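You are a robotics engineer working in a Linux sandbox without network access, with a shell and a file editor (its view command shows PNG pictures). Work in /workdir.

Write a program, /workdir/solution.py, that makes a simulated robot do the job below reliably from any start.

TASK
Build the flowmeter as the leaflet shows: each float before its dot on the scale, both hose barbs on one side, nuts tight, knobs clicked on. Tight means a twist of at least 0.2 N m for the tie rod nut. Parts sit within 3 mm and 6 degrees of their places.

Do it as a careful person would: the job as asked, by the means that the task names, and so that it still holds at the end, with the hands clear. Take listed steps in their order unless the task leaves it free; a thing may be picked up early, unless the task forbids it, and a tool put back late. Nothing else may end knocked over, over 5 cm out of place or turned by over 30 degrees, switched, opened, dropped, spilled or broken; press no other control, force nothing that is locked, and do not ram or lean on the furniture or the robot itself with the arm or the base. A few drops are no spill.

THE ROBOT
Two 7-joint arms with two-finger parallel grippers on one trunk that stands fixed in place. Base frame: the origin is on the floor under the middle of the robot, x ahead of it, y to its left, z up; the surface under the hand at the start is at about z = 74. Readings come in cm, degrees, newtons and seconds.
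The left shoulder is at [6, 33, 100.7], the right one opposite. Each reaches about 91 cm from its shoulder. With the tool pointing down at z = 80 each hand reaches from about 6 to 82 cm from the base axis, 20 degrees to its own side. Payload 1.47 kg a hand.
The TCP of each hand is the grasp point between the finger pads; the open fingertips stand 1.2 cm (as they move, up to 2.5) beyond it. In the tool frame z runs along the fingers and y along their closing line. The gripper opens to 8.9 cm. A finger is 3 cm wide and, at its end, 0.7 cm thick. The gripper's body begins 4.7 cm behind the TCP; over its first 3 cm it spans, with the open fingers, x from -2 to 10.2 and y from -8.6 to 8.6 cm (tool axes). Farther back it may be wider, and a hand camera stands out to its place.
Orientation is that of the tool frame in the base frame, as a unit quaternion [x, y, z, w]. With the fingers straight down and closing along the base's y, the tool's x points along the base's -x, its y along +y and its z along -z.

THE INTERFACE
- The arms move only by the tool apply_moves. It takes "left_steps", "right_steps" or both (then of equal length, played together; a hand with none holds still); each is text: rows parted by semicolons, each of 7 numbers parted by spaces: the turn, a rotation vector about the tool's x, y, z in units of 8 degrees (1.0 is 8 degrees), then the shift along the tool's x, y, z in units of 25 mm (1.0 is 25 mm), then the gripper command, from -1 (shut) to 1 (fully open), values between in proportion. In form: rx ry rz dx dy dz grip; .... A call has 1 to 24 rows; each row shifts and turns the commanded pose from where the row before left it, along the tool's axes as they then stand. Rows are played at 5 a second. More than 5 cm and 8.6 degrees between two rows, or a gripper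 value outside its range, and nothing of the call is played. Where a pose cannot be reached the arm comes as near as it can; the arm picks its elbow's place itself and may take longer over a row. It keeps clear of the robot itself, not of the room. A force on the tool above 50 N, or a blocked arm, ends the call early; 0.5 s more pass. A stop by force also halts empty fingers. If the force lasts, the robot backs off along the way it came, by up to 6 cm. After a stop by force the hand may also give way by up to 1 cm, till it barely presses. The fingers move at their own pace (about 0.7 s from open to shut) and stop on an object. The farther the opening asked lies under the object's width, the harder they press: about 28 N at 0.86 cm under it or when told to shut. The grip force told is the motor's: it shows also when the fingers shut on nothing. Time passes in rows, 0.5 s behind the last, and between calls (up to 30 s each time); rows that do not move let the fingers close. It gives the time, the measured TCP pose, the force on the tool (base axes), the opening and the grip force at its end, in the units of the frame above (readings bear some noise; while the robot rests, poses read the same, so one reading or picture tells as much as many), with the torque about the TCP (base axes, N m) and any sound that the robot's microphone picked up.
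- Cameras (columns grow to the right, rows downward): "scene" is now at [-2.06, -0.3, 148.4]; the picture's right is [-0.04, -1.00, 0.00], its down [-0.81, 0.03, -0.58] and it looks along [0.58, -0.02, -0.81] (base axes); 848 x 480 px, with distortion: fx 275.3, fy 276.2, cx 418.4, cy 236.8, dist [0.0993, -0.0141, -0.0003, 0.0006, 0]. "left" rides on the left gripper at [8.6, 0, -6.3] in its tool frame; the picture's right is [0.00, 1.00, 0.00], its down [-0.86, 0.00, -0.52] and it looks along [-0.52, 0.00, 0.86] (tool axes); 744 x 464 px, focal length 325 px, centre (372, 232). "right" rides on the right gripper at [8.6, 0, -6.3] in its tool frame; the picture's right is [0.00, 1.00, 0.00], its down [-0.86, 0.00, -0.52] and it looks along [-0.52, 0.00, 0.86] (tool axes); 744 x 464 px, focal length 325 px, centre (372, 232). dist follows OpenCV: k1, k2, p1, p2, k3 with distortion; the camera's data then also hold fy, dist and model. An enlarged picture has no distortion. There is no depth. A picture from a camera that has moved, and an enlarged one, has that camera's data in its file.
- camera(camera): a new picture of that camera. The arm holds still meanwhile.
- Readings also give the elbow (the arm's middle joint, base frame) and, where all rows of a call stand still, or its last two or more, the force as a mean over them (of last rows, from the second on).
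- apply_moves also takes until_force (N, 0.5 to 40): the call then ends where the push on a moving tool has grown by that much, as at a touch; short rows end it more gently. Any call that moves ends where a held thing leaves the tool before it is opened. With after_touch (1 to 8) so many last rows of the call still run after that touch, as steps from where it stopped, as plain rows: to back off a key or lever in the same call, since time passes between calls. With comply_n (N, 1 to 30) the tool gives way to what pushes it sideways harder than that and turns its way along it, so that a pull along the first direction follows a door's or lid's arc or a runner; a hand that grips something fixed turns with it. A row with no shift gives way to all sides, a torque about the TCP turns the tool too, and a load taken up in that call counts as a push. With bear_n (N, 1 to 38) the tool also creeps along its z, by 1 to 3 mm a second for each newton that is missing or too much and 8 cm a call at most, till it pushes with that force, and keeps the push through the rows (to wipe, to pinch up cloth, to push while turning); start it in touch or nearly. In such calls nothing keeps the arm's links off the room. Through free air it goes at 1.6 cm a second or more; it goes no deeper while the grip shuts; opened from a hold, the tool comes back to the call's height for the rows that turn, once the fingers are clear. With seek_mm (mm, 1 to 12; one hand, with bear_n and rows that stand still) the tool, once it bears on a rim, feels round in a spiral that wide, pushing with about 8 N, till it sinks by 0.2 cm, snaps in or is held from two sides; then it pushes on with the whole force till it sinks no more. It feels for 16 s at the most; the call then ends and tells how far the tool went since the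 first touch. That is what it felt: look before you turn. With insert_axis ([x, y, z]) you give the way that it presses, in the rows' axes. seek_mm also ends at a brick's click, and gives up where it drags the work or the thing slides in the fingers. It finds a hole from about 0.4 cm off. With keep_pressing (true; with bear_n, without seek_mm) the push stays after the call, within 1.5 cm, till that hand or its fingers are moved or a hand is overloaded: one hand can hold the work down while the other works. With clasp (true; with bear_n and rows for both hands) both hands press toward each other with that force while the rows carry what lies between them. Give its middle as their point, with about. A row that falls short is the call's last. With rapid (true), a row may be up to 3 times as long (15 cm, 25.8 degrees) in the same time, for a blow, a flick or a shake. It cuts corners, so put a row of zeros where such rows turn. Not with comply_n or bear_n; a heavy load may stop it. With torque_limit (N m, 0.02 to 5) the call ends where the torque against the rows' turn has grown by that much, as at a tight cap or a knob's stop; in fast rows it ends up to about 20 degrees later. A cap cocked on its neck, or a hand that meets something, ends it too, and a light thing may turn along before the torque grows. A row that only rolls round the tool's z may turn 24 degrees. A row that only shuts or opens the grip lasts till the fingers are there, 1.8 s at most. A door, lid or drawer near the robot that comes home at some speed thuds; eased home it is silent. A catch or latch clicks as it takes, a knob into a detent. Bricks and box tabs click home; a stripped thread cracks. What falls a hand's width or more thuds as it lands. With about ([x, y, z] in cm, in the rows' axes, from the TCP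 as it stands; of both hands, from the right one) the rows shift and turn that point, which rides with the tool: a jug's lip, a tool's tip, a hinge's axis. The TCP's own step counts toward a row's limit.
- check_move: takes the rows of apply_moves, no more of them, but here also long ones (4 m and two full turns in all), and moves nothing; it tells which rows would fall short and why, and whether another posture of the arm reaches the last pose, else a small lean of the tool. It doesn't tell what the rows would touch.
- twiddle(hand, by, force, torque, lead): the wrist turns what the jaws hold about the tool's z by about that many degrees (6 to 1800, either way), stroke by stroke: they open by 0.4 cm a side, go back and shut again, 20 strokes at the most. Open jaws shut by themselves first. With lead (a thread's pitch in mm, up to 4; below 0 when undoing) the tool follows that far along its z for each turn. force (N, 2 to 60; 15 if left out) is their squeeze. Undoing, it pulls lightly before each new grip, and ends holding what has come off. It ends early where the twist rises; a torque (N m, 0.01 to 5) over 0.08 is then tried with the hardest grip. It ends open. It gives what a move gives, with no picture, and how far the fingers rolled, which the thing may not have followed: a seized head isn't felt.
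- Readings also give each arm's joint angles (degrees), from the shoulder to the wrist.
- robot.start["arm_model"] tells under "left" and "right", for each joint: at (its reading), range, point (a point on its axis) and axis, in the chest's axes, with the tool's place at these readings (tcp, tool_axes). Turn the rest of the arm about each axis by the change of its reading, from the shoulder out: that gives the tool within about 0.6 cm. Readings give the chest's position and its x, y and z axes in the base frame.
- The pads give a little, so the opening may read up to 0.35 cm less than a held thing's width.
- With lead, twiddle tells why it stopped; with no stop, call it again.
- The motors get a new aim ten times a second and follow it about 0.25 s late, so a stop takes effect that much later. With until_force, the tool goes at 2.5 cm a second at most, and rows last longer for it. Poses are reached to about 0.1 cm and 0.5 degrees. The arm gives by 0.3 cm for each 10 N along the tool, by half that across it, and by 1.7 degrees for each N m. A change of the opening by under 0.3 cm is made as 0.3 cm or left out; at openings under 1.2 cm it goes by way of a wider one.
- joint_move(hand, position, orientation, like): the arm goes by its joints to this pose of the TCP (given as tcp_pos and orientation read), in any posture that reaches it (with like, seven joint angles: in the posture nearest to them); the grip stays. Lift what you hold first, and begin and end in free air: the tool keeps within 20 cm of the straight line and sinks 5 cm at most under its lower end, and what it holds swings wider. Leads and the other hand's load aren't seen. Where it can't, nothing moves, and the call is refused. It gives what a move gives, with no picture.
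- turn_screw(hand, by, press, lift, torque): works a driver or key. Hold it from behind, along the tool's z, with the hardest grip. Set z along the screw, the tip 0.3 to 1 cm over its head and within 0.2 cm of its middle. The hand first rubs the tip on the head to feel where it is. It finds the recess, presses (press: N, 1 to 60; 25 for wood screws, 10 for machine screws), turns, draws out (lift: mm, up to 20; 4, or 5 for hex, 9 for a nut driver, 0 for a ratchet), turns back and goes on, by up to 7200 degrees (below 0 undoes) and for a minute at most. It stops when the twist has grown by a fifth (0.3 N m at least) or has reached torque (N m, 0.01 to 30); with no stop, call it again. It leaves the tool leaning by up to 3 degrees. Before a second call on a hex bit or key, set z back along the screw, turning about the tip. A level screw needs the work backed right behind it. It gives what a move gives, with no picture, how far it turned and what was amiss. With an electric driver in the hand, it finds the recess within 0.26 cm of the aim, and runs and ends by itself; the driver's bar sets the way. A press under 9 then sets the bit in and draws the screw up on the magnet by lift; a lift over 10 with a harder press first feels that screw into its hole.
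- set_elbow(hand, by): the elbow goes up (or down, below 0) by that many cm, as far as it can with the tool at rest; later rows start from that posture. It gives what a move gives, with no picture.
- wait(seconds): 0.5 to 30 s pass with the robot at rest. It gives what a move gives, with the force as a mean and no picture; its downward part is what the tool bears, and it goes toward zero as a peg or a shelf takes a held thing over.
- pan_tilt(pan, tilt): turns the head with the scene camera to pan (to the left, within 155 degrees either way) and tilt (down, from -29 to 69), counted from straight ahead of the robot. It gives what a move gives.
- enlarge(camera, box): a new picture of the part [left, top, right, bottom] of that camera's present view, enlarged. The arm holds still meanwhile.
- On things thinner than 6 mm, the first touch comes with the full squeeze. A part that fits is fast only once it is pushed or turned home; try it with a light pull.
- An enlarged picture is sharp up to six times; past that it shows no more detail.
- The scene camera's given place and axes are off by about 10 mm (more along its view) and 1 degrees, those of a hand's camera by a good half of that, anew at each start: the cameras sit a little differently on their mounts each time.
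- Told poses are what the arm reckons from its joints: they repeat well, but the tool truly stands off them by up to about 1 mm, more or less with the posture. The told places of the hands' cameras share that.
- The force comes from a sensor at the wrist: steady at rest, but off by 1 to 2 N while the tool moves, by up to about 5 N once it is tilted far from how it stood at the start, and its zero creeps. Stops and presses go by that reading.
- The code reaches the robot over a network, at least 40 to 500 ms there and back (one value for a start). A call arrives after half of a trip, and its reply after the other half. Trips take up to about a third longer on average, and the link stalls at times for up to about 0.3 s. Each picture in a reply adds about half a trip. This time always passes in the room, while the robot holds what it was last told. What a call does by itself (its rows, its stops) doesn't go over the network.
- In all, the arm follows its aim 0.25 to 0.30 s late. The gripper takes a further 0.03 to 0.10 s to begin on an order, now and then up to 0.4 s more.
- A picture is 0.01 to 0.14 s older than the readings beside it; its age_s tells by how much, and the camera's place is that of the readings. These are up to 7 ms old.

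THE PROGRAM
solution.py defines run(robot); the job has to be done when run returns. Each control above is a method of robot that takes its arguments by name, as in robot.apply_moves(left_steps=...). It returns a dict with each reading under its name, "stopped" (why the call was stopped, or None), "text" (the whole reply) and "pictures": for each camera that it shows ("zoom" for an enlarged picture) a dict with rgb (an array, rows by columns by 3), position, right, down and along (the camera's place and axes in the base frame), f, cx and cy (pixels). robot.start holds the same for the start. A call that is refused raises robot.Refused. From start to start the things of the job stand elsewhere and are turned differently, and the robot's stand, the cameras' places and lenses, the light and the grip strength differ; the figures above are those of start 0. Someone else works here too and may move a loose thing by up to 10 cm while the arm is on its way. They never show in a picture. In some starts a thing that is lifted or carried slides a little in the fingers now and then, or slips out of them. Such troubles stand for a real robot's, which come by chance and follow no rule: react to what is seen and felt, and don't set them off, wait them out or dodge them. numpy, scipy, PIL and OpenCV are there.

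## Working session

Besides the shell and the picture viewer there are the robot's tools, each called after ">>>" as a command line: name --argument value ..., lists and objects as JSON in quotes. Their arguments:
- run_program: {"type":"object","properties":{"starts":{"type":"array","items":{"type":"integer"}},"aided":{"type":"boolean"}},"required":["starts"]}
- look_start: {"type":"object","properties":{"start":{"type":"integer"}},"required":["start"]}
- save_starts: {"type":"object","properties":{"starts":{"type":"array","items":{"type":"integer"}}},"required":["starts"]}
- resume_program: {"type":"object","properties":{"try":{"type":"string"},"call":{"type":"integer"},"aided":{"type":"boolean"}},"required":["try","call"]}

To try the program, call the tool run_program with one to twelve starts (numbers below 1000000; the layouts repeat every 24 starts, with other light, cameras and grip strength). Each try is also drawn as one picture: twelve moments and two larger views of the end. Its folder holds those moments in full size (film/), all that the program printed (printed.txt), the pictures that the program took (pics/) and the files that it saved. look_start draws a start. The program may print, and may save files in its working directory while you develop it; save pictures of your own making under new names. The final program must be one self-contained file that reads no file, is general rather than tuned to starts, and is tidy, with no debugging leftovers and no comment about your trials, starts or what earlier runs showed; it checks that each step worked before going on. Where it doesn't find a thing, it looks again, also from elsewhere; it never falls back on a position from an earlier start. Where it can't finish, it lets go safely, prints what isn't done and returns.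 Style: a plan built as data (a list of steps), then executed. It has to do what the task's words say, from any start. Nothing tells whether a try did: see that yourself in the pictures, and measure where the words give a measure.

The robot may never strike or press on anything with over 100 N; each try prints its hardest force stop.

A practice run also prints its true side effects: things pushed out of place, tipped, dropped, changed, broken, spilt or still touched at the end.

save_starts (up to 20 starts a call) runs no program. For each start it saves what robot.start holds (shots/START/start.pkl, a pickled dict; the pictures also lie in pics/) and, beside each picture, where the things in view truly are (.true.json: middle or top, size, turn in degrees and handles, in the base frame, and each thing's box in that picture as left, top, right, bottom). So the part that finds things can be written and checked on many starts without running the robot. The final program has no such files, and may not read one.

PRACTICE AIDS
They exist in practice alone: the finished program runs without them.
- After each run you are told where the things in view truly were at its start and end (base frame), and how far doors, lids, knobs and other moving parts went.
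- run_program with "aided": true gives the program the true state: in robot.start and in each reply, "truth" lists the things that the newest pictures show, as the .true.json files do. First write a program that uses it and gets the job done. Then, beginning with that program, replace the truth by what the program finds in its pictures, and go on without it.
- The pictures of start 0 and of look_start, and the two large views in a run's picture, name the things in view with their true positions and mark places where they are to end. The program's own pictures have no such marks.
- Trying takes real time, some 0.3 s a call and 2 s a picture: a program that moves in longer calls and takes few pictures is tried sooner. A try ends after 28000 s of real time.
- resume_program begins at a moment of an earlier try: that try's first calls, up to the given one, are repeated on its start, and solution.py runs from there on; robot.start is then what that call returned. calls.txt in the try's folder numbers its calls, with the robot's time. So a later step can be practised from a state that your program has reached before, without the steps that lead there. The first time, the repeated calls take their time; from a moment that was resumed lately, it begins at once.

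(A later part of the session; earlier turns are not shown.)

```bash
cd /workdir && cat src/03_fitting.py src/04_finding.py
```

```text
# ---------------------------------------------------------------- pictures, and shapes fitted to them

class Picture:
    """The pixels of a picture and the maps made from them. white is the table's tint in that camera, if known."""

    def __init__(self, data, white=None):
        self.rgb = np.ascontiguousarray(data["rgb"], dtype=np.uint8)
        self.f, self.centre = float(data["f"]), np.array([data["cx"], data["cy"]], float)
        self.size = np.array(self.rgb.shape[1::-1])
        self.tone = cv2.GaussianBlur(np.log(self.rgb.astype(np.float32) + 20), (0, 0), 0.8)
        red, green, blue = cv2.split(np.log(cv2.GaussianBlur(self.rgb.astype(np.float32), (0, 0), 0.8) + 8))
        self.tint = cv2.merge([red - green, green - blue, (red + green + blue) / 3])
        self.table = self.table_tint(white)
        self.maps = {}

    def table_tint(self, known):
        """The table's redness, yellowness and brightness. It is the warmest of the common pale colours."""
        tints = cv2.blur(self.tint, (5, 5))[::4, ::4].reshape(-1, 3)
        if known is None:
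            bright = tints[tints[:, 2] > 4.2]
            options = grid(spaced(-0.06, 0.3, 0.01), spaced(0, 0.34, 0.01))
            shares = np.array([(np.abs(bright[:, :2] - option) < 0.02).all(1).mean() for option in options])
            best = options[np.argmax(np.minimum(shares, 0.05) ** 2 * np.exp(6 * options.sum(1)))]
            known = np.median(bright[(np.abs(bright[:, :2] - best) < 0.04).all(1)], axis=0)
        alike = (np.abs(tints - known) < (0.05, 0.06, 0.6)).all(1)
        return np.median(tints[alike], axis=0) if alike.mean() > 0.12 else known

    @cached_property
    def colours(self):
        """The colour of each pixel, as one of the flags TAN to GOLD."""
        redder, yellower, brighter = cv2.split(self.tint - self.table.astype(np.float32))
        rules = ((GREEN, (redder < -0.28) & (yellower > -0.2)), (BLUE, yellower < -0.45), (RED, redder > 0.55),
                 (GOLD, yellower > 0.25), (DARK, brighter < -0.85),
                 (TAN, (np.abs(redder) < 0.06) & (np.abs(yellower - 0.02) < 0.1) & (brighter < 0.3)),
                 (WHITE, brighter > 0.22))
        return np.select([rule for _, rule in rules], [colour for colour, _ in rules], GREY).astype(np.uint8)

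    def edge_maps(self, slack):
        """For eight directions: how well an edge within slack pixels runs that way."""
        if slack not in self.maps:
            dx, dy = (cv2.Sobel(self.tone, cv2.CV_32F, *order, scale=1 / 8) for order in ((1, 0), (0, 1)))
            xx, yy, xy = (cv2.GaussianBlur((a * b).sum(2), (0, 0), 1.0) for a, b in ((dx, dx), (dy, dy), (dx, dy)))
            disc = cv2.getStructuringElement(cv2.MORPH_ELLIPSE, (2 * slack + 1,) * 2)
            maps = []
            for angle in np.arange(8) * np.pi / 4:
                energy = np.maximum((xx - yy) * np.cos(angle) + 2 * xy * np.sin(angle) - 0.5 * (xx + yy), 0)
                strength = cv2.dilate(energy / (energy + 0.03 ** 2), disc)
                maps.append(cv2.GaussianBlur(strength, (0, 0), 0.6 * slack + 0.3))
            self.maps[slack] = (maps - 0.5 * np.mean(maps, axis=0)).astype(np.float16)
        return self.maps[slack]


class Camera:
    """A pinhole camera: its pose, focal length, centre and size."""

    def __init__(self, pose, f, centre, size):
        self.pose, self.f, self.centre, self.size = pose, f, centre, size
        self.eye = pose[:3, 3]

    def depth(self, points):
        return (points - self.eye) @ self.pose[:3, 2]

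    def project(self, points):
        seen = (points - self.eye) @ self.pose[:3, :3]
        return self.centre + self.f * seen[..., :2] / np.maximum(seen[..., 2:], 0.5)

    def at_height(self, pixels, height):
        across = (np.asarray(pixels, float) - self.centre) / self.f
        rays = np.concatenate([across, np.ones_like(across[..., :1])], -1) @ self.pose[:3, :3].T
        return self.eye + rays * (height - self.eye[2]) / np.minimum(rays[..., 2:], -1e-3)

    def inside(self, pixels, margin=0.0):
        return np.all((pixels >= margin) & (pixels <= self.size - 1 - margin), axis=-1)

    def scale(self, point):
        """Pixels to the cm at that point."""
        return self.f / np.maximum(self.depth(point), 1.0)

    def silhouette(self, placed, margin=0):
        """The pixels that these (shape, pose) pairs cover."""
        mask = np.zeros(self.size[::-1], np.uint8)
        for shape, pose in placed:
            for hull in shape.hulls:
                points = carry(pose, hull)
                if self.depth(points).min() > 0.6:
                    cv2.fillConvexPoly(mask, cv2.convexHull(np.round(self.project(points)).astype(np.int32)), 1)
        return cv2.dilate(mask, np.ones((2 * margin + 1,) * 2, np.uint8)) > 0

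    def lookup(self, image, points):
        """The image's value at each point, zero outside it."""
        pixels = np.round(self.project(points)).astype(int)
        inside = self.inside(pixels) & (self.depth(points) > 1)
        return image[pixels[..., 1] * inside, pixels[..., 0] * inside] * inside


class View(Camera):
    """A picture, where its camera stood, and the (shape, pose) pairs that may be in the way."""

    def __init__(self, picture, pose, screens=()):
        super().__init__(pose, picture.f, picture.centre, picture.size)
        self.picture, self.screens = picture, list(screens)

    def behind(self, screens):
        return View(self.picture, self.pose, self.screens + list(screens))

    @cached_property
    def colours(self):
        """The picture's colours, zero where a screen is."""
        return self.picture.colours * ~self.silhouette(self.screens, 4)

    def screened(self, points):
        hidden = np.zeros(len(points), bool)
        for shape, pose in self.screens:
            back, live = inverse(pose), np.flatnonzero(~hidden)
            hidden[live] = shape.hides(carry(back, points[live]), carry(back, self.eye))
        return hidden

    def outline(self, shape, pose, spacing=5.0, margin=2.0):
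        """The edge points that should show (in the shape's frame), their pixels and the edges' normals."""
        eye = carry(inverse(pose), self.eye)
        step = max(spacing / self.scale(carry(pose, shape.middle)), shape.radius / 100)
        points, directions, marked = shape.edges(eye, step)
        placed = carry(pose, points)
        pixels = self.project(placed)
        along = self.project(placed + 0.01 * directions @ pose[:3, :3].T) - pixels
        keep = np.flatnonzero(self.inside(pixels, margin) & (self.depth(placed) > 2)
                              & (np.linalg.norm(along, axis=1) > 0.002 * self.scale(placed)))
        keep = keep[~shape.hides(points[keep], eye, np.where(marked[keep], 0.45, 0.03))]
        keep = keep[~self.screened(placed[keep])]
        return points[keep], pixels[keep], unit(along[keep, ::-1] * (1, -1))

    def nearest_edges(self, pixels, normals, reach):
        """How far along each normal the likeliest edge lies, and how clear it is (0 to 1)."""
        if not len(pixels):
            return np.zeros(0), np.zeros(0)
        offsets = np.arange(-np.ceil(reach) - 2, np.ceil(reach) + 2.1, 0.5)
        beside = normals[:, None, None, ::-1] * (1, -1) * np.arange(-2, 3)[:, None]
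        places = pixels[:, None, None] + normals[:, None, None] * offsets[:, None, None] + beside
        profile = cv2.remap(self.picture.tone, places.reshape(len(pixels), -1, 2).astype(np.float32), None,
                            cv2.INTER_LINEAR, borderMode=cv2.BORDER_REPLICATE).reshape(len(pixels), -1, 5, 3).mean(2)
        slope = np.linalg.norm(profile[:, 2:] - profile[:, :-2], axis=2)
        before, here, after, offsets = slope[:, :-2], slope[:, 1:-1], slope[:, 2:], offsets[2:-2]
        clear = np.where((here >= before) & (here > after), np.clip((here - 0.012) / (here + 0.04), 0, 1), 0)
        best = np.argmax(clear * np.sqrt(here) * np.exp(-2 * (offsets / reach) ** 2), axis=1)
        pick = np.arange(len(pixels)), best
        bend = np.minimum(before[pick] - 2 * here[pick] + after[pick], -1e-9)
        return offsets[best] + np.clip(0.25 * (before[pick] - after[pick]) / bend, -0.5, 0.5), clear[pick]

    def support(self, shape, pose):
        """How many points of the shape's edges the picture shows in place, and how many were tested."""
        _, pixels, normals = self.outline(shape, pose)
        slack = 0.6 + 0.04 * self.scale(carry(pose, shape.middle))
        offset, clear = self.nearest_edges(pixels, normals, 2 * slack)
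        return (np.minimum(2.5 * clear, 1) * np.exp(-0.5 * (offset / slack) ** 4)).sum(), len(pixels)


def align(scene, spread, reaches, start=None):
    """Fits numbers to pictures. scene(numbers) lists (view, shape, pose); spread is their doubt about zero."""
    spread = np.asarray(spread, float)
    numbers = np.zeros(len(spread)) if start is None else np.array(start, float)
    for reach in reaches:
        matches = []
        for view, shape, pose in scene(numbers):
            points, pixels, normals = view.outline(shape, pose)
            offset, clear = view.nearest_edges(pixels, normals, reach)
            matches.append((points, normals, (pixels * normals).sum(1) + offset, clear))

        def misfit(numbers):
            return np.concatenate([(view.project(carry(pose, points)) * normals).sum(1) - found for
                                   (view, _, pose), (points, normals, found, _) in zip(scene(numbers), matches)])

        error, clear = misfit(numbers), np.concatenate([match[3] for match in matches])
        slopes = np.column_stack([(misfit(numbers + 1e-3 * step) - error) / 1e-3 for step in np.eye(len(spread))])
        change = np.zeros(len(spread))
        for width in np.linspace(0.6, 0.25, 6) * reach:
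            weighted = slopes.T * clear / (1 + ((error + slopes @ change) / width) ** 2) ** 2 / 4
            change = -np.linalg.solve(weighted @ slopes + np.diag(spread ** -2),
                                      weighted @ error + numbers / spread ** 2)
        numbers += change
    return numbers


def edge_scores(view, shape, pose, motions, slack):
    """How well the shape's edges meet the picture's after each of many small motions in its frame."""
    points, _, normals = view.outline(shape, pose, spacing=max(4, 1.5 * slack), margin=-20)
    if len(points) < 8:
        return np.zeros(len(motions))
    thin = len(points) // 250 + 1
    way = np.round(np.arctan2(normals[::thin, 1], normals[::thin, 0]) * 8 / np.pi).astype(int) % 8
    maps, scores = view.picture.edge_maps(slack), []
    for some in np.array_split(pose @ motions, len(motions) // 2000 + 1):
        moved = np.round(view.project(carry(some, points[::thin]))).astype(int)
        inside = view.inside(moved)
        scores.append((maps[way, moved[..., 1] * inside, moved[..., 0] * inside] * inside).sum(1, dtype=float))
    return np.concatenate(scores) * thin


@dataclass
class Fit:
    pose: np.ndarray
    support: float  # the share of the tested edge points that were found in place
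    tested: int


def judge(views, shape, pose):
    found, tested = np.sum([view.support(shape, pose) for view in views], axis=0)
    return Fit(pose, found / (tested + 3), int(tested))


def fit(views, shape, guess, doubt, play=(0,) * 6, pivot=None, tries=3):
    """The pose near the guess that the views show.

    doubt and play hold three shifts and three turns in the pivot's frame: the first are searched through, the second
    only adjusted at the end.
    """
    doubt, spread = np.asarray(doubt, float), np.maximum(doubt, play)
    free = np.flatnonzero(spread)
    inner = shift(*shape.middle) if pivot is None else inverse(guess) @ pivot
    lever = np.radians(0.7 * np.linalg.norm(shape.corners - inner[:3, 3], axis=1).max())
    pixels = max(view.scale(carry(guess, shape.middle)) for view in views) * np.repeat([1, lever], 3)
    slack = next(s for s in (2, 3, 4, 6, 9, 13, 20, 30, 50, 200) if np.prod(doubt * pixels // (1.5 * s) * 2 + 1) < 9000)
    twists = grid(*(np.linspace(-d, d, 2 * n + 1) * (n > 0) for d, n in
                    zip(doubt, (doubt * pixels // (1.5 * slack)).astype(int))))
    scores = sum(edge_scores(view, shape, guess, inner @ nudges(twists) @ inverse(inner), slack) for view in views)
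    scores *= 1 - 0.1 * ((twists[:, free] / spread[free]) ** 2).mean(1)
    reaches = [reach for reach in (22, 14, 9, 6, 4) if reach <= 2 * slack] + [3, 2.5, 2]

    def posed(numbers):
        return guess @ inner @ nudge(np.bincount(free, numbers, 6)) @ inverse(inner)

    fits, enough = [], 0.8 * scores.max()
    while not fits or len(fits) < tries and scores.max() > max(enough, 0):
        start = twists[np.argmax(scores)]
        scores[(np.abs(twists - start) * pixels).max(1) < 3.2 * slack] = -1
        numbers = align(lambda n: [(view, shape, posed(n)) for view in views], spread[free], reaches, start[free])
        fits.append(judge(views, shape, posed(numbers)))
    return max(fits, key=lambda found: found.support)


def calibrate(shots):
    """Where a hand's camera sits in the tool frame, from (picture, opening) pairs that show the fingers."""
    picture, opening = shots[0]
    rough = fit([View(picture, MOUNT)], fingers(opening), np.eye(4), (1.2, 1.2, 1.5, 0, 0, 0), pivot=MOUNT)
    start = np.append((inverse(rough.pose @ MOUNT) @ MOUNT)[:3, 3], np.zeros(3))
    numbers = align(lambda n: [(View(picture, MOUNT @ nudge(n)), fingers(opening), np.eye(4))
                               for picture, opening in shots], (0.7, 0.7, 1, 1, 1, 1), (9, 6, 4, 3, 3, 2, 2), start)
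    mount = MOUNT @ nudge(numbers)
    return mount, judge([View(shots[-1][0], mount)], fingers(shots[-1][1]), np.eye(4)).support


# ---------------------------------------------------------------- finding things

CELL = 0.75
GROUND_SHAPE = (220, 320)
GROUND = grid(CELL * np.arange(GROUND_SHAPE[0]) - 35, CELL * np.arange(GROUND_SHAPE[1]) - 120, [TABLE])
FLAT_DOUBT = np.array([1.0, 1.0, 0, 0, 0, 3.0])


def placed(things):
    return [(thing.kind.shape, thing.pose) for thing in things]


def likely_poses(views, kind, cells, count):
    """Poses on the given cells of the ground at which the colours best suit a large thing."""
    headings = np.arange(0, 360 / len(kind.headings), 6)
    scores = np.ones((len(headings), len(cells)))
    for points, colours in kind.patches:
        heights, layer = np.unique(points[:, 2], return_inverse=True)
        seen = np.array([[view.lookup(view.colours, GROUND + height * Z) for height in heights] for view in views])
        shares = ((((seen & colours) > 0).sum(0) + 0.12) / ((seen > 0).sum(0) + 0.3)).astype(np.float32)
        for score, heading in zip(scores, headings):
            steps = np.round(carry(turn(Z, heading), points) / CELL).astype(int)
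            offsets = layer * len(GROUND) + steps[:, 0] * GROUND_SHAPE[1] + steps[:, 1]
            score *= np.take(shares, cells + offsets[:, None], mode="clip").mean(0)
    poses = []
    for _ in range(count):
        way, cell = np.unravel_index(np.argmax(scores), scores.shape)
        poses.append(flat(*GROUND[cells[cell]], headings[way]))
        near = np.linalg.norm(GROUND[cells] - GROUND[cells[cell]], axis=1) < 2.5
        scores[np.ix_(np.abs(wrap(headings - headings[way])) < 20, near)] = 0
    return poses


def colour_match(views, kind, pose):
    """How well the colours around a pose suit a large thing, from 0 to 1."""
    match = 1.0
    for points, colours in kind.patches:
        seen = np.array([view.lookup(view.colours, carry(pose, points)) for view in views])
        match *= (((seen & colours) > 0).sum() + 0.4) / ((seen > 0).sum() + 1)
    return match


def showing(views, kind, pose):
    """In how many of the views, in shares, a thing shows the colour that tells which way round it stands."""
    points, colours = kind.tell
    return sum(((view.lookup(view.picture.colours, carry(pose, points)) & colours) > 0).mean() for view in views)


def blobs(view):
    """The small round parts that stand out from the table, each as (thing standing upright, pixels of its hull)."""
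    found, colours = [], view.colours.copy()
    disc = cv2.getStructuringElement(cv2.MORPH_ELLIPSE, (3, 3))
    grain = int(max(1, 0.12 * view.scale(view.at_height(view.size / 2, TABLE))))
    for colour in (GREEN, BLUE, RED, GOLD, NEUTRAL):
        mask = cv2.morphologyEx(((colours & colour) > 0).astype(np.uint8), cv2.MORPH_OPEN, disc, iterations=grain)
        for contour in cv2.findContours(mask, cv2.RETR_EXTERNAL, cv2.CHAIN_APPROX_SIMPLE)[0]:
            hull = cv2.convexHull(contour)
            moments = cv2.moments(hull)
            if moments["m00"] < 10:
                continue
            pixel = np.array([moments["m10"], moments["m01"]]) / moments["m00"]
            inner = colours[cv2.fillConvexPoly(np.zeros_like(mask), hull, 1) > 0]
            hue = colour if colour != NEUTRAL else WHITE if (inner == WHITE).mean() > 0.15 else DARK
            things = [Thing(kind, frame(view.at_height(pixel, TABLE + kind.shape.middle[2]) - kind.shape.middle))
                      for kind in SMALL if kind.colour == hue]
            area = moments["m00"] + cv2.arcLength(hull, True) / 2
            misfits = [np.log(area / cv2.contourArea(cv2.convexHull(view.project(
                carry(thing.pose, thing.kind.shape.hulls[0])).astype(np.float32)))) for thing in things]
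            best = int(np.argmin(np.abs(misfits)))
            thing, scale = things[best], view.scale(things[best].middle)
            if not -0.9 < misfits[best] < 0.9 or scale < 3.5:
                continue
            rim = np.vstack([segment(a, b, 2)[0] for a, b in zip(hull[:, 0], np.roll(hull[:, 0], 1, 0))])
            ring = view.at_height(rim + unit(rim - pixel) * (2 + 0.6 * scale), TABLE)
            if (view.lookup(view.colours, ring) == TAN).mean() > 0.55:
                found.append((thing, hull))
                blank = pixel + (hull[:, 0] - pixel) * 1.2 + unit(hull[:, 0] - pixel) * 2
                cv2.fillConvexPoly(colours, np.round(blank).astype(np.int32), 0)
    return found


def resting(kind, stance, x, y, heading=0.0):
    """The pose of a round part that stands (0), lies (90) or stands on its head (180) with its middle over x, y."""
    height = kind.shape.high[0] if stance == 90 else kind.shape.middle[2]
    return flat(x, y, TABLE + height, heading) @ turn(Y, stance) @ frame(-kind.shape.middle)


def stance_of(pose):
    return 90 * round(angle_between(pose[:3, 2], Z) / 90)


def examine(view, thing, hull):
    """Which part a blob in a close view is, and how it rests. Gives (kind, fit), or None."""
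    blob = cv2.fillConvexPoly(np.zeros(view.size[::-1], np.uint8), hull, 1) > 0
    pixel, results = view.project(thing.middle), []

    def overlap(kind, pose):
        covered = view.silhouette([(kind.shape, pose)])
        return (covered & blob).sum() / (covered | blob).sum()

    for kind in (kind for kind in SMALL if kind.colour == thing.kind.colour):
        for stance, odds in ((0, 0.03), (180, 0.0), (90, -0.03)):
            spot = view.at_height(pixel, carry(resting(kind, stance, 0, 0), kind.shape.middle)[2])[:2]
            guesses = [resting(kind, stance, *spot, heading) for heading in range(0, 360 if stance == 90 else 1, 20)]
            guess = max(guesses, key=lambda pose: overlap(kind, pose))
            if overlap(kind, guess) < 0.35:
                continue
            pivot = frame(carry(guess, kind.shape.middle))
            for flip in (0, 180) if stance == 90 else (0,):
                start = pivot @ turn(Z, flip) @ inverse(pivot) @ guess
                found = fit([view], kind.shape, start, (0.4, 0.4, 0, 0, 0, 16 * (stance == 90)),
                            (0, 0, 0.08, 0, 0, 0), pivot, tries=2)
                results.append((found.support + 0.4 * overlap(kind, found.pose) + odds, kind, found))
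    _, kind, found = max(results, key=lambda result: result[0], default=(0, None, None))
    return (kind, found) if found and found.support > 0.4 else None


class Bench:
    """What is known of the table and of the things on it."""

    def __init__(self):
        self.things = []
        self.bare = np.zeros(len(GROUND), bool)
        self.rim = np.array([[0, 0, 1e3]])

    def one(self, kind):
        return next((thing for thing in self.things if thing.kind is kind), None)

    def loose(self, kind):
        return [thing for thing in self.things if thing.kind is kind and not thing.seat
                and not any(other.lost for other in (thing, thing.on) if other)]

    def riders(self, thing):
        return [other for other in self.things if other.on is thing]

    def whole(self, thing):
        """The shape of a thing together with all that stands on it."""
        return thing.kind.shape.joined([(rider.kind.shape, inverse(thing.pose) @ rider.pose)
                                        for rider in self.riders(thing)])

    def move(self, thing, pose):
        for rider in self.riders(thing):
            rider.pose = pose @ inverse(thing.pose) @ rider.pose
        thing.pose, thing.lost = pose, False

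    def inland(self, points):
        """How far inside the table's rim each point lies."""
        return -(points[..., :2] @ self.rim[:, :2].T + self.rim[:, 2]).max(-1)

    def cloud(self, without=()):
        return np.vstack([np.zeros((0, 3))] + [carry(thing.pose, thing.kind.shape.cloud)
                                               for thing in self.things if thing not in without])

    def update(self, views):
        """Takes in wide views of the table as it is now."""
        for view in views:
            self.bare |= (view.lookup(view.colours, GROUND) == TAN) & (view.scale(GROUND) > 3.5)
        solid = cv2.morphologyEx(self.bare.reshape(GROUND_SHAPE).astype(np.uint8), cv2.MORPH_OPEN, np.ones((4, 4)))
        _, labels, stats, _ = cv2.connectedComponentsWithStats(solid)
        if len(stats) < 2:
            return
        self.rim = ConvexHull(GROUND[labels.ravel() == 1 + np.argmax(stats[1:, cv2.CC_STAT_AREA]), :2]).equations
        for kind in LARGE:
            self.locate(kind, views)
        for view in views:
            self.note_small(view)

    def locate(self, kind, views):
        """Confirms a large thing where it was, or else searches for it."""
        known = self.one(kind)
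        if known and known.seat:
            return
        others = [thing for thing in self.things if not thing.kind.colour and not thing.lost
                  and known not in (thing, thing.on or thing)]
        views = [view.behind(placed(others)) for view in views]
        shape = self.whole(known) if known else kind.shape.joined([(held.shape, pose) for held, pose in kind.holds])
        if known and not known.lost:
            found = fit(views, shape, known.pose, FLAT_DOUBT / 2, tries=1)
            if found.support > 0.5 and found.tested > 150:
                self.move(known, found.pose)
            if found.support > 0.4 or found.tested < 150:
                return
            known.lost = True
        fits = []
        for guess in likely_poses(views, kind, np.flatnonzero(self.inland(GROUND) > -3), 3):
            rough = fit(views, shape, guess, 1.5 * FLAT_DOUBT, tries=2)
            fits += [fit(views, shape, rough.pose @ turn(Z, heading), FLAT_DOUBT / 2, tries=1)
                     for heading in kind.headings[1:] if not kind.tell] + [rough]
            if max(found.support for found in fits) > 0.7:
                break
        found = max(fits, key=lambda found: found.support * min(1, found.tested / 150))
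        lead = showing(views, kind, found.pose) - showing(views, kind, found.pose @ turn(Z, 180)) if kind.tell else 1
        print("   locate", kind.name, ' '.join('%.2f/%d/%.2f' % (f.support, f.tested, colour_match(views, kind, f.pose)) for f in fits), round(lead, 2))  # DEV
        if found.support < 0.5 or found.tested < 150 or abs(lead) < 0.45:
            return
        pose = found.pose @ turn(Z, 180 * (lead < 0))
        if known:
            self.move(known, pose)
        else:
            thing = Thing(kind, pose)
            self.things += [thing] + [Thing(held, pose @ place, thing) for held, place in kind.holds]

    def note_small(self, view):
        """Forgets the small parts whose places the view shows bare, and notes those that it shows. Gives its blobs."""
        view = view.behind(placed(thing for thing in self.things if not thing.kind.colour and not thing.lost))
        found = [(thing, hull) for thing, hull in blobs(view) if self.inland(thing.middle) > 0.5]
        for thing in [thing for thing in self.things if thing.kind.colour and not thing.on]:
            core = thing.middle + grid((-0.3, 0, 0.3), (-0.3, 0, 0.3), [0])
            if (view.lookup(view.colours, core) == TAN).all() and view.scale(thing.middle) > 3.5:
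                self.things.remove(thing)
        noted = []
        for thing, hull in found:
            same = [other for other in self.things if other.kind.colour and not other.on
                    and np.linalg.norm(other.middle - thing.middle) < 1.6]
            if not (same and same[0].kind.colour == thing.kind.colour
                    and np.linalg.norm(same[0].middle - thing.middle) < 0.6):
                self.things = [other for other in self.things if other not in same] + [thing]
                same = [thing]
            noted.append((same[0], hull))
        return noted
```

```bash
cd /workdir && cat src/05_kinematics.py src/06_planning.py src/07_arm.py
```

```text
# ---------------------------------------------------------------- the arm's joints

JOINT_MARGIN = 8.0
FULL_STRETCH = 63.5


class Chain:
    """The joints of one arm. Postures are arrays of seven angles; all methods take many at once."""

    def __init__(self, model, chest):
        self.at, self.range = np.array(model["at"]), np.array(model["range"])
        self.points = carry(chest, model["point"])
        self.axes = unit(np.array(model["axis"]) @ chest[:3, :3].T)
        self.tool = chest @ frame(model["tcp"], Rotation.from_matrix(np.transpose(model["tool_axes"])).as_matrix())
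        self.shoulder = self.points[0]
        self.cross = np.array([np.cross(np.eye(3), axis) for axis in self.axes])

    def forward(self, postures):
        """The tool's poses, and each joint's point and axis."""
        count = len(postures)
        rotation, offset = np.tile(np.eye(3), (count, 1, 1)), np.zeros((count, 3))
        points, axes = np.empty((count, 7, 3)), np.empty((count, 7, 3))
        angles = np.radians(postures - self.at)[..., None, None]
        for k, cross in enumerate(self.cross):
            points[:, k], axes[:, k] = rotation @ self.points[k] + offset, rotation @ self.axes[k]
            rotation = rotation @ (np.eye(3) + np.sin(angles[:, k]) * cross + (1 - np.cos(angles[:, k])) * cross @ cross)
            offset = points[:, k] - rotation @ self.points[k]
        poses = np.tile(np.eye(4), (count, 1, 1))
        poses[:, :3, :3], poses[:, :3, 3] = rotation, offset
        return poses @ self.tool, points, axes

    def solve(self, poses, seeds=None):
        """Postures with the elbow up for these poses, and the strain of each: infinite if it is out of reach."""
        poses = np.asarray(poses).reshape(-1, 4, 4)
        if seeds is None:
            away = poses[:, :3, 3] - 20 * poses[:, :3, 2] - self.shoulder
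            postures = np.tile([0.0, 10.0, 0.0, 100.0, 0.0, 80.0, 0.0], (len(poses), 1))
            postures[:, 0] = np.degrees(np.arctan2(away[:, 1], away[:, 0])) * np.sign(self.axes[0, 2])
            tool, _, axes = self.forward(postures)
            wanted = poses[:, :3, 0]
            postures[:, 6] = np.degrees(np.arctan2((np.cross(tool[:, :3, 0], wanted) * axes[:, 6]).sum(1),
                                                   (tool[:, :3, 0] * wanted).sum(1)))
        else:
            postures = np.array(np.broadcast_to(seeds, (len(poses), 7)), float)
        low, high = self.range[:, 0] + JOINT_MARGIN, self.range[:, 1] - JOINT_MARGIN
        for count in range(30):
            tool, points, axes = self.forward(postures)
            error = np.hstack([poses[:, :3, 3] - tool[:, :3, 3], 20 * np.radians(rotation_vector(
                poses[:, :3, :3] @ tool[:, :3, :3].transpose(0, 2, 1)))])
            size = np.linalg.norm(error, axis=1)
            if size.max() < 0.02 and count > 5:
                break
            slopes = np.concatenate([np.cross(axes, tool[:, None, :3, 3] - points), 20 * axes], axis=2)
            back = slopes @ np.linalg.inv(slopes.transpose(0, 2, 1) @ slopes + 2 * np.eye(6))
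            pull = -np.radians(postures) * (0, 0, 0.6, 0, 0.15, 0, 0) * (count < 18 and seeds is None)
            wish = error * np.minimum(1, 15 / (size + 1e-9))[:, None] - np.einsum("nji,nj->ni", slopes, pull)
            postures += np.degrees(np.clip(np.einsum("nji,ni->nj", back, wish) + pull, -0.5, 0.5))
            postures[:, 6] = wrap(postures[:, 6])
            postures[:, :6] = np.clip(postures[:, :6], low[:6], high[:6])
        stretch = np.linalg.norm(points[:, 4] - self.shoulder, axis=1)
        spare = np.minimum(postures - low, high - postures)
        strain = 2 * (np.maximum(stretch - 55, 0) / 8) ** 2 + (np.maximum(1 - spare[:, 3:] / 45, 0) ** 2).sum(1)
        reached = (size < 0.1) & (stretch < FULL_STRETCH) & (spare[:, 6] > 15)
        return postures, np.where(reached, strain + (postures[:, 4] / 90) ** 2, np.inf)


# ---------------------------------------------------------------- planning

SPINS = np.array([turn(Z, angle) for angle in range(0, 360, 15)])
LOOK_HEIGHT = 4.5
PAD_EDGE = np.vstack([grid(spaced(-1.57, 1.57, 0.3), [0], [0]), grid((-1.57, 1.57), [0], spaced(-3, 0, 0.3))])


@dataclass
class Goal:
    """A part is to be let go in one of these poses. It gets there from above, by way of the hover height."""
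    poses: np.ndarray
    level: float = TABLE
    rim: float = np.inf
    lean: float = 65.0
    hover: float = 2.5


@dataclass
class Transfer:
    """One hand takes a thing at the pose pick, carries it in the pose hold, and lets it go at the pose place."""
    cost: float
    arm: "Arm"
    thing: Thing
    hold: np.ndarray
    pick: np.ndarray
    place: np.ndarray
    goal: Goal


def spun(kind, pose):
    """The poses that are the same to a part and leave the fingers' closing line level."""
    poses = pose @ SPINS if kind.round else pose[None]
    return poses[np.abs(poses[:, 2, 1]) < max(0.2, np.abs(poses[:, 2, 1]).min() + 0.01)]


def seat_goal(seat, base):
    pose = base @ shift(*seat.place) @ shift(z=seat.drop)
    return Goal(spun(seat.kind, pose), base[2, 3] + seat.level, seat.rim, seat.lean,
                seat.mouth - seat.place[2] - seat.drop + 2.2)


def lean_of(poses):
    return np.degrees(np.arccos(np.clip(-poses[..., 2, 2], -1, 1)))


def alike(poses, pose, angle):
    """Which of the poses are near that pose and turned from it by less than the angle."""
    return ((np.linalg.norm(poses[:, :3, 3] - pose[:3, 3], axis=1) < 9)
            & (np.linalg.norm(rotation_vector(inverse(pose) @ poses), axis=1) < angle))


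class Space:
    """The room that things, the table and the robot's shoulders leave to an arm."""

    def __init__(self, bench, arms, without=()):
        self.things = bench.cloud(without)
        column = cylinder(10, 62, 108).surface(2.5)
        self.cloud = np.vstack([self.things] + [column + arm.chain.shoulder * (1, 1, 0) for arm in arms])

    def gap(self, shape, pose, above=-np.inf, within=3.0):
        """How near a shape comes to anything that is higher than above."""
        points = self.cloud[(np.linalg.norm(self.cloud - carry(pose, shape.middle), axis=1) < shape.radius + within)
                            & (self.cloud[:, 2] > above)]
        points = (points - pose[:3, 3]) @ pose[:3, :3]
        points = points[np.all((points > shape.low - within) & (points < shape.high + within), axis=1)]
        to_table = carry(pose, shape.corners)[:, 2].min() - TABLE if above < TABLE - 1 else within
        return min(shape.distance(points).min(initial=within), to_table)

    def arm_gap(self, chain, posture):
        """How near the forearm and the wrist come to things or to the table."""
        joints = chain.forward(posture[None])[1][0]
        centres = joints[4] + spaced(0, 1, 0.34)[:, None] * (joints[3] - joints[4])
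        to_things = np.linalg.norm(self.things[::5, None] - centres, axis=2).min(initial=20)
        return min(to_things, centres[:, 2].min() - TABLE) - 6.5

    def at_work(self, pose, opening):
        """The hand's least gap where it comes straight down to work. The fingers may come close to what is below."""
        tips = carry(pose, fingers(opening).corners)[:, 2].min()
        return min(self.gap(fingers(opening), pose, above=tips - 0.05), self.gap(BODY, pose) - 0.6)

    def under_way(self, pose, opening, load):
        """The least gap of the hand and of what it holds."""
        shapes = [(fingers(opening), pose), (BODY, pose)] + ([(load.kind.shape, pose @ load.pose)] if load else [])
        return min(self.gap(shape, at) for shape, at in shapes)


def best_hold(kind, pitch, limits):
    """The hold with that pitch that gets the most of a part between the pads, and that length.

    Each limit (the part's pose, level, rim) keeps the pads above that level within rim of the part's axis.
    """
    pitched = turn(Y, 180 + pitch)
    tips = grid(spaced(-1.6, 1.6, 0.08), [0], spaced(kind.zone[0] - 0.8, kind.zone[1] + 0.6, 0.05))
    edges = tips[:, None] + carry(pitched, PAD_EDGE)
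    free = np.ones(len(tips), bool)
    for pose, level, rim in limits:
        free &= ((edges @ pose[2, :3] + pose[2, 3] > level + 0.17) | (np.abs(edges[..., 0]) > rim)).all(1)
    axis = (grid([0], [0], spaced(*kind.zone, 0.05)) - tips[:, None]) @ pitched[:3, :3]
    covered = (np.abs(axis[..., 0]) < 1.35) & (axis[..., 2] < -0.1) & (axis[..., 2] > -3.6)
    lengths = 0.05 * covered.sum(1) * free
    middles = (axis * covered[..., None]).sum(1) / np.maximum(covered.sum(1), 1)[:, None]
    best = np.argmax(np.minimum(lengths, 1) + 0.3 * lengths - 0.2 * np.abs(middles[:, 0]) + 0.05 * middles[:, 2])
    return inverse(frame(tips[best]) @ pitched @ shift(z=-fingertip(kind.width))), lengths[best]


def grips(thing, goal):
    """The ways to hold a thing for a goal, each as (cost, hold, the hand's poses at the start, those at the goal)."""
    kind, starts = thing.kind, spun(thing.kind, thing.pose)
    if kind in (SCALE, GUARD):
        starts = np.array([thing.pose @ turn(X, roll) for roll in (0, -4.5, 4.5)])
    for flip, pitch in grid((0,) if kind.round else (0, 180), np.arange(-180, 180, 7.5)):
        facing = turn(Z, flip) @ turn(Y, 180 + pitch)
        begin, end = starts[lean_of(starts @ facing) < 65], goal.poses[lean_of(goal.poses @ facing) < goal.lean]
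        if not len(begin) or not len(end):
            continue
        hold, length = best_hold(kind, pitch, [(begin[0] @ turn(Z, flip), TABLE, np.inf),
                                               (end[0] @ turn(Z, flip), goal.level, goal.rim)])
        for offset in kind.offsets if length > 0.45 else ():
            held = hold @ turn(Z, flip) @ shift(-offset)
            if BODY.distance(carry(held, kind.shape.cloud)).min() > 0.5:
                cost = 2 * max(0, 1 - length) + 0.1 * abs(offset)
                yield cost, held, begin @ inverse(held), end @ inverse(held)


def strains(arm, poses, raised):
    """Postures for these poses and their strain, which is infinite unless the hand can also rise from there."""
    postures, strain = np.zeros((len(poses), 7)), np.full(len(poses), np.inf)
    near = np.linalg.norm(poses[:, :3, 3] - 24.7 * poses[:, :3, 2] - arm.chain.shoulder, axis=1) < FULL_STRETCH + 8
    if near.any():
        postures[near], low = arm.chain.solve(poses[near])
        strain[near] = (low + arm.chain.solve(shift(z=raised) @ poses[near], postures[near])[1]) / 2
    return postures, strain


def cheapest(space, arm, poses, postures, costs, opening, bound):
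    """The best of these poses once the room for the hand is counted, as (cost, pose)."""
    best = (bound, None)
    for index in np.argsort(costs):
        if costs[index] >= best[0]:
            break
        gap = space.at_work(poses[index], opening)
        cost = costs[index] + 2.5 * max(0, 1.2 - gap) ** 2
        if gap > 0.1 and cost < best[0] and space.arm_gap(arm.chain, postures[index]) > 1.5:
            best = (cost, poses[index])
    return best


def plan_transfer(bench, arms, thing, goal, shunned=(), bound=25.0):
    """The best way for one hand to bring a thing to a goal, or None. Hand poses near shunned ones cost more."""
    kind, ways, best, options = thing.kind, list(grips(thing, goal)), None, []
    if not ways:
        return None
    space = Space(bench, arms, [thing])
    for arm in arms:
        ends = []
        for column, raised, easy_lean in ((2, LOOK_HEIGHT, 35), (3, goal.hover, 22)):
            poses = np.concatenate([way[column] for way in ways])
            postures, costs = strains(arm, poses, raised)
            costs += (lean_of(poses) / easy_lean) ** 2 + 0.15 * (lean_of(poses) > 3) + 25 * np.abs(poses[:, 2, 1])
            costs += 0.002 * np.abs(postures[:, 6] - arm.posture[6]) + 0.6 * ~alike(poses, arm.aim, 5)
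            costs += 2.0 * sum(alike(poses, pose, 35) for pose in shunned)
            cuts = np.cumsum([len(way[column]) for way in ways])[:-1]
            ends.append(zip(*(np.split(values, cuts) for values in (poses, postures, costs))))
        options += [(way[0] + 0.4 * arm.parked, arm, way[1], picks, places) for way, picks, places in zip(ways, *ends)]
    options.sort(key=lambda option: option[0] + option[3][2].min() + option[4][2].min())
    for cost, arm, hold, picks, places in options:
        if cost + picks[2].min() + places[2].min() >= bound:
            break
        placing, place = cheapest(space, arm, *places, kind.release, bound - cost - picks[2].min())
        if place is not None:
            picking, pick = cheapest(space, arm, *picks, kind.opening, bound - cost - placing)
            if pick is not None:
                bound = cost + placing + picking
                best = Transfer(bound, arm, thing, hold, pick, place, goal)
    return best


def free_spots(bench, arms, thing, toward, keep_out=np.zeros((0, 3))):
    """Bare places where a thing may be put down on its way, the handiest first."""
    spots = GROUND[bench.bare & (bench.inland(GROUND) > 5 + thing.kind.shape.radius)][::7]
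    taken = np.vstack([bench.cloud([thing])[::3], keep_out])
    free = cKDTree(taken[:, :2]).query(spots[:, :2])[0] - thing.kind.shape.radius
    costs = 0.3 * np.maximum(0, 9 - free) ** 1.5 + 0.02 * np.linalg.norm(spots - thing.middle, axis=1)
    for point in (thing.middle, toward):
        shoulder = min((arm.chain.shoulder for arm in arms), key=lambda shoulder: np.linalg.norm(shoulder - point))
        costs += ((np.linalg.norm((spots - shoulder)[:, :2], axis=1) - 50) / 12) ** 2
    costs[free < 2.5] = np.inf
    for _ in range(8):
        if np.isfinite(costs).any():
            spot = spots[np.argmin(costs)]
            costs[np.linalg.norm(spots - spot, axis=1) < 6] = np.inf
            yield spot


def table_goal(kind, stance, spot, heading=None):
    headings = range(0, 360, 30) if stance == 90 and heading is None else [heading or 0]
    return Goal(np.concatenate([spun(kind, resting(kind, stance, *spot[:2], heading)) for heading in headings]))


def plan_detour(bench, arms, thing, goal, shunned=()):
    """A transfer on the table that brings a round part nearer to standing upright, or to a handier place."""
    kind, now = thing.kind, stance_of(thing.pose)
    for stance in sorted({max(0, now - 90), now}):
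        for spot in free_spots(bench, arms, thing, goal.poses[0, :3, 3]):
            options = []
            for heading in range(0, 360 if stance == 90 else 1, 45):
                first = plan_transfer(bench, arms, thing, table_goal(kind, stance, spot, heading), shunned)
                if first:
                    was, thing.pose = thing.pose, first.place @ first.hold
                    second = plan_transfer(bench, arms, thing, table_goal(kind, stance - 90, spot) if stance else goal)
                    thing.pose = was
                    options += [(first.cost + second.cost, first)] if second else []
            if options:
                return min(options, key=lambda option: option[0])[1]
    return None


def plan_route(space, arm, goal, opening):
    """Legs, each a list of poses, that take the hand from where it is to the goal: up, across and down."""
    def gap(pose):
        return space.under_way(pose, opening, arm.load)

    def climb(pose, posture, height):
        """A pose at that height that is reached in a straight line, and its posture."""
        rise, need = max(0.0, height - pose[2, 3]), np.clip(gap(pose) - 0.35, 0.05, 1.2)
        vias = np.array([shift(*offset, rise) @ pose for offset in SIDESTEPS])
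        postures, strain = arm.chain.solve(vias, posture)
        for index in np.argsort(strain + np.linalg.norm(SIDESTEPS, axis=1) / 2)[:min(12, np.isfinite(strain).sum())]:
            shares = spaced(0, 1, 1.5 / (apart(pose, vias[index])[0] + 1e-3))[1:]
            if gap(vias[index]) > 2 and all(gap(between(pose, vias[index], share)) > need for share in shares):
                return vias[index], postures[index]
        return None

    end, strain = arm.chain.solve(goal)
    if np.isinf(strain[0]):
        raise Setback("a pose is out of reach")
    lowest = max(goal[2, 3], arm.aim[2, 3]) if arm.load else TABLE + ROD_TOP + 5
    for height in lowest + np.array([0, 2, 4, 6, 8, 11, 14, 17, 21, 26]):
        up, down = climb(arm.aim, arm.posture, height), climb(goal, end[0], height)
        if not up or not down:
            continue
        postures = up[1] + spaced(0, 1, 3 / (np.abs(down[1] - up[1]).max() + 1))[1:, None] * (down[1] - up[1])
        across = list(arm.chain.forward(postures)[0])[:-1]
        if all(gap(pose) > 2 for pose in across) and all(space.arm_gap(arm.chain, q) > 2 for q in postures[::3]):
            return [[up[0]], across + [down[0]], [goal]]
    raise Setback("there is no free way for the hand")


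SIDESTEPS = np.vstack([[0, 0]] + [circle(radius, 0, 100)[0][:, :2] for radius in (3, 6, 10, 15)])


# ---------------------------------------------------------------- the arms

class Link:
    """The robot's controls and its latest readings."""

    def __init__(self, robot):
        self.robot, self.readings = robot, dict(robot.start)

    def call(self, control, **arguments):
        try:
            reply = getattr(self.robot, control)(**arguments)
        except self.robot.Refused as refusal:
            raise Setback(f"{control} was refused: {refusal}") from refusal
        self.readings.update(reply)
        return reply


class Arm:
    """One arm with its gripper and camera. aim and opening are what it was last told; load is what it holds."""

    def __init__(self, link, side):
        self.link, self.side = link, side
        start = link.readings
        self.chain = Chain(start["arm_model"][side],
                           frame(start["chest position"], np.transpose(start["chest axes"])))
        self.aim, self.opening, self.load, self.parked = self.pose, FULL_OPENING, None, False
        self.mount, self.table, self.lens = MOUNT, None, None

    def read(self, name):
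        return np.array(self.link.readings[f"{self.side}_{name}"], float)

    @property
    def pose(self):
        return frame(self.read("tcp_pos"), Rotation.from_quat(self.read("orientation")).as_matrix())

    @property
    def posture(self):
        return self.read("joint angles")

    @property
    def width(self):
        return float(self.read("width"))

    def holds(self, kind):
        """Whether the fingers have stopped on a thing of that kind's width."""
        return kind.width - min(0.35, kind.width / 2) < self.width < kind.width + 0.25

    def play(self, targets, **options):
        """Moves by one row to each target. Tells why it was stopped, if it was."""
        for first in range(0, len(targets), 24):
            rows = []
            for target in targets[first:first + 24]:
                change, self.aim = inverse(self.aim) @ target, target
                row = *rotation_vector(change) / 8, *change[:3, 3] / 2.5, 2 * self.opening / FULL_OPENING - 1
                rows.append(" ".join(f"{number:.6f}" for number in row))
            try:
                stopped = self.link.call("apply_moves", **{f"{self.side}_steps": ";".join(rows)}, **options)["stopped"]
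            except Setback:
                self.aim = self.pose
                raise
            if stopped:
                self.aim = self.pose
                return stopped
        return None

    def rows_along(self, poses, step):
        """Evenly spaced targets from the present aim through the poses."""
        poses = [self.aim, *poses]
        marks = np.cumsum([0] + [max(np.divide(apart(a, b), (step, 8))) + 1e-9 for a, b in zip(poses, poses[1:])])
        places = np.interp(spaced(0, marks[-1], 1)[1:], marks, np.arange(len(poses)))
        return [between(poses[k], poses[k + 1], place - k)
                for place, k in zip(places, np.minimum(places.astype(int), len(poses) - 2))]

    def follow(self, *legs, step=4.5):
        """Moves through free air along legs of poses, with a short halt at each corner."""
        start, targets = self.aim, []
        for leg in legs:
            if len(leg) > 1 or max(apart(self.aim, leg[0])) > 0.01:
                targets += [self.aim] * bool(targets) + self.rows_along(leg, step)
                self.aim = targets[-1]
        self.aim = start
        stopped = self.play(targets)
        distance, angle = apart(self.aim, self.pose)
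        if stopped or distance > 0.7 or angle > 3:
            self.aim = self.pose
            raise Setback(f"the {self.side} hand did not arrive: {stopped or 'it fell short'}")

    def rise(self, height, step=1.5):
        self.follow([shift(z=height) @ self.aim], step=step)

    def settle(self, goal, point):
        """Goes to a pose, and trims what is left of the error at a point that rides with the tool."""
        self.follow([goal], step=1.5)
        for _ in range(3):
            error = carry(goal, point) - carry(self.pose, point)
            if np.linalg.norm(error[:2]) < 0.055:
                break
            self.play([shift(*error[:2]) @ self.aim])

    def feel(self, goal, force, step):
        """Moves until the push on the tool has grown by that force. Tells whether it did."""
        return bool(self.play(self.rows_along([goal], step), until_force=force))

    def grip(self, opening):
        self.opening = opening
        self.play([self.aim])

    def wrench(self):
        """The force on the resting tool, and the moment about the TCP in N cm."""
        self.link.call("wait", seconds=0.5)
        return self.read("mean force"), 100 * self.read("moment")

    def raise_elbow(self):
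        """Brings the elbow back up if it has wandered to a side."""
        if abs(self.posture[2]) > 30:
            self.link.call("set_elbow", hand=self.side, by=25)
            self.aim = self.pose

    def heard(self, *words):
        return any(word in line for line in self.link.readings["text"].splitlines() for word in words
                   if line.startswith("heard"))

    def camera_at(self, pose):
        return Camera(pose @ self.mount, *self.lens)

    def snap(self, point=None, span=None):
        """A picture: the whole of the camera's view, or enlarged to show span cm around a point."""
        if point is None:
            picture = Picture(self.link.call("camera", camera=self.side)["pictures"][self.side], self.table)
            self.table, self.lens = picture.table, (picture.f, picture.centre, picture.size)
            return picture
        camera = self.camera_at(self.pose)
        half = camera.size * np.clip(span * camera.scale(point) / camera.size[1], 1 / 6, 1) / 2
        middle = np.clip(camera.project(point), half, camera.size - half)
        box = [int(round(edge)) for edge in (*(middle - half), *(middle + half))]
        return Picture(self.link.call("enlarge", camera=self.side, box=box)["pictures"]["zoom"], self.table)

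    def view_of(self, picture):
        """The view for a picture that has just been taken, with the fingers in its way."""
        return View(picture, self.pose @ self.mount, [(fingers(round(self.width, 2)), self.pose)])

    def look(self, point=None, span=None):
        return self.view_of(self.snap(point, span))

    def calibrate(self):
        """Finds how the camera sits on the hand from the look of the fingers. Gives a wide view, taken first."""
        wide, pose, width = self.snap(), self.pose, self.width
        self.mount, _ = calibrate([(wide, width)])
        for opening in (3.5, 2.5, 4.5):
            self.grip(opening)
            close = self.snap(carry(self.pose, 1.2 * Z), 5.5)
            self.mount, support = calibrate([(wide, width), (close, self.width)])
            if support > 0.6:
                return View(wide, pose @ self.mount, [(fingers(width), pose)])
        raise Setback(f"the {self.side} camera does not show the fingers clearly")
```

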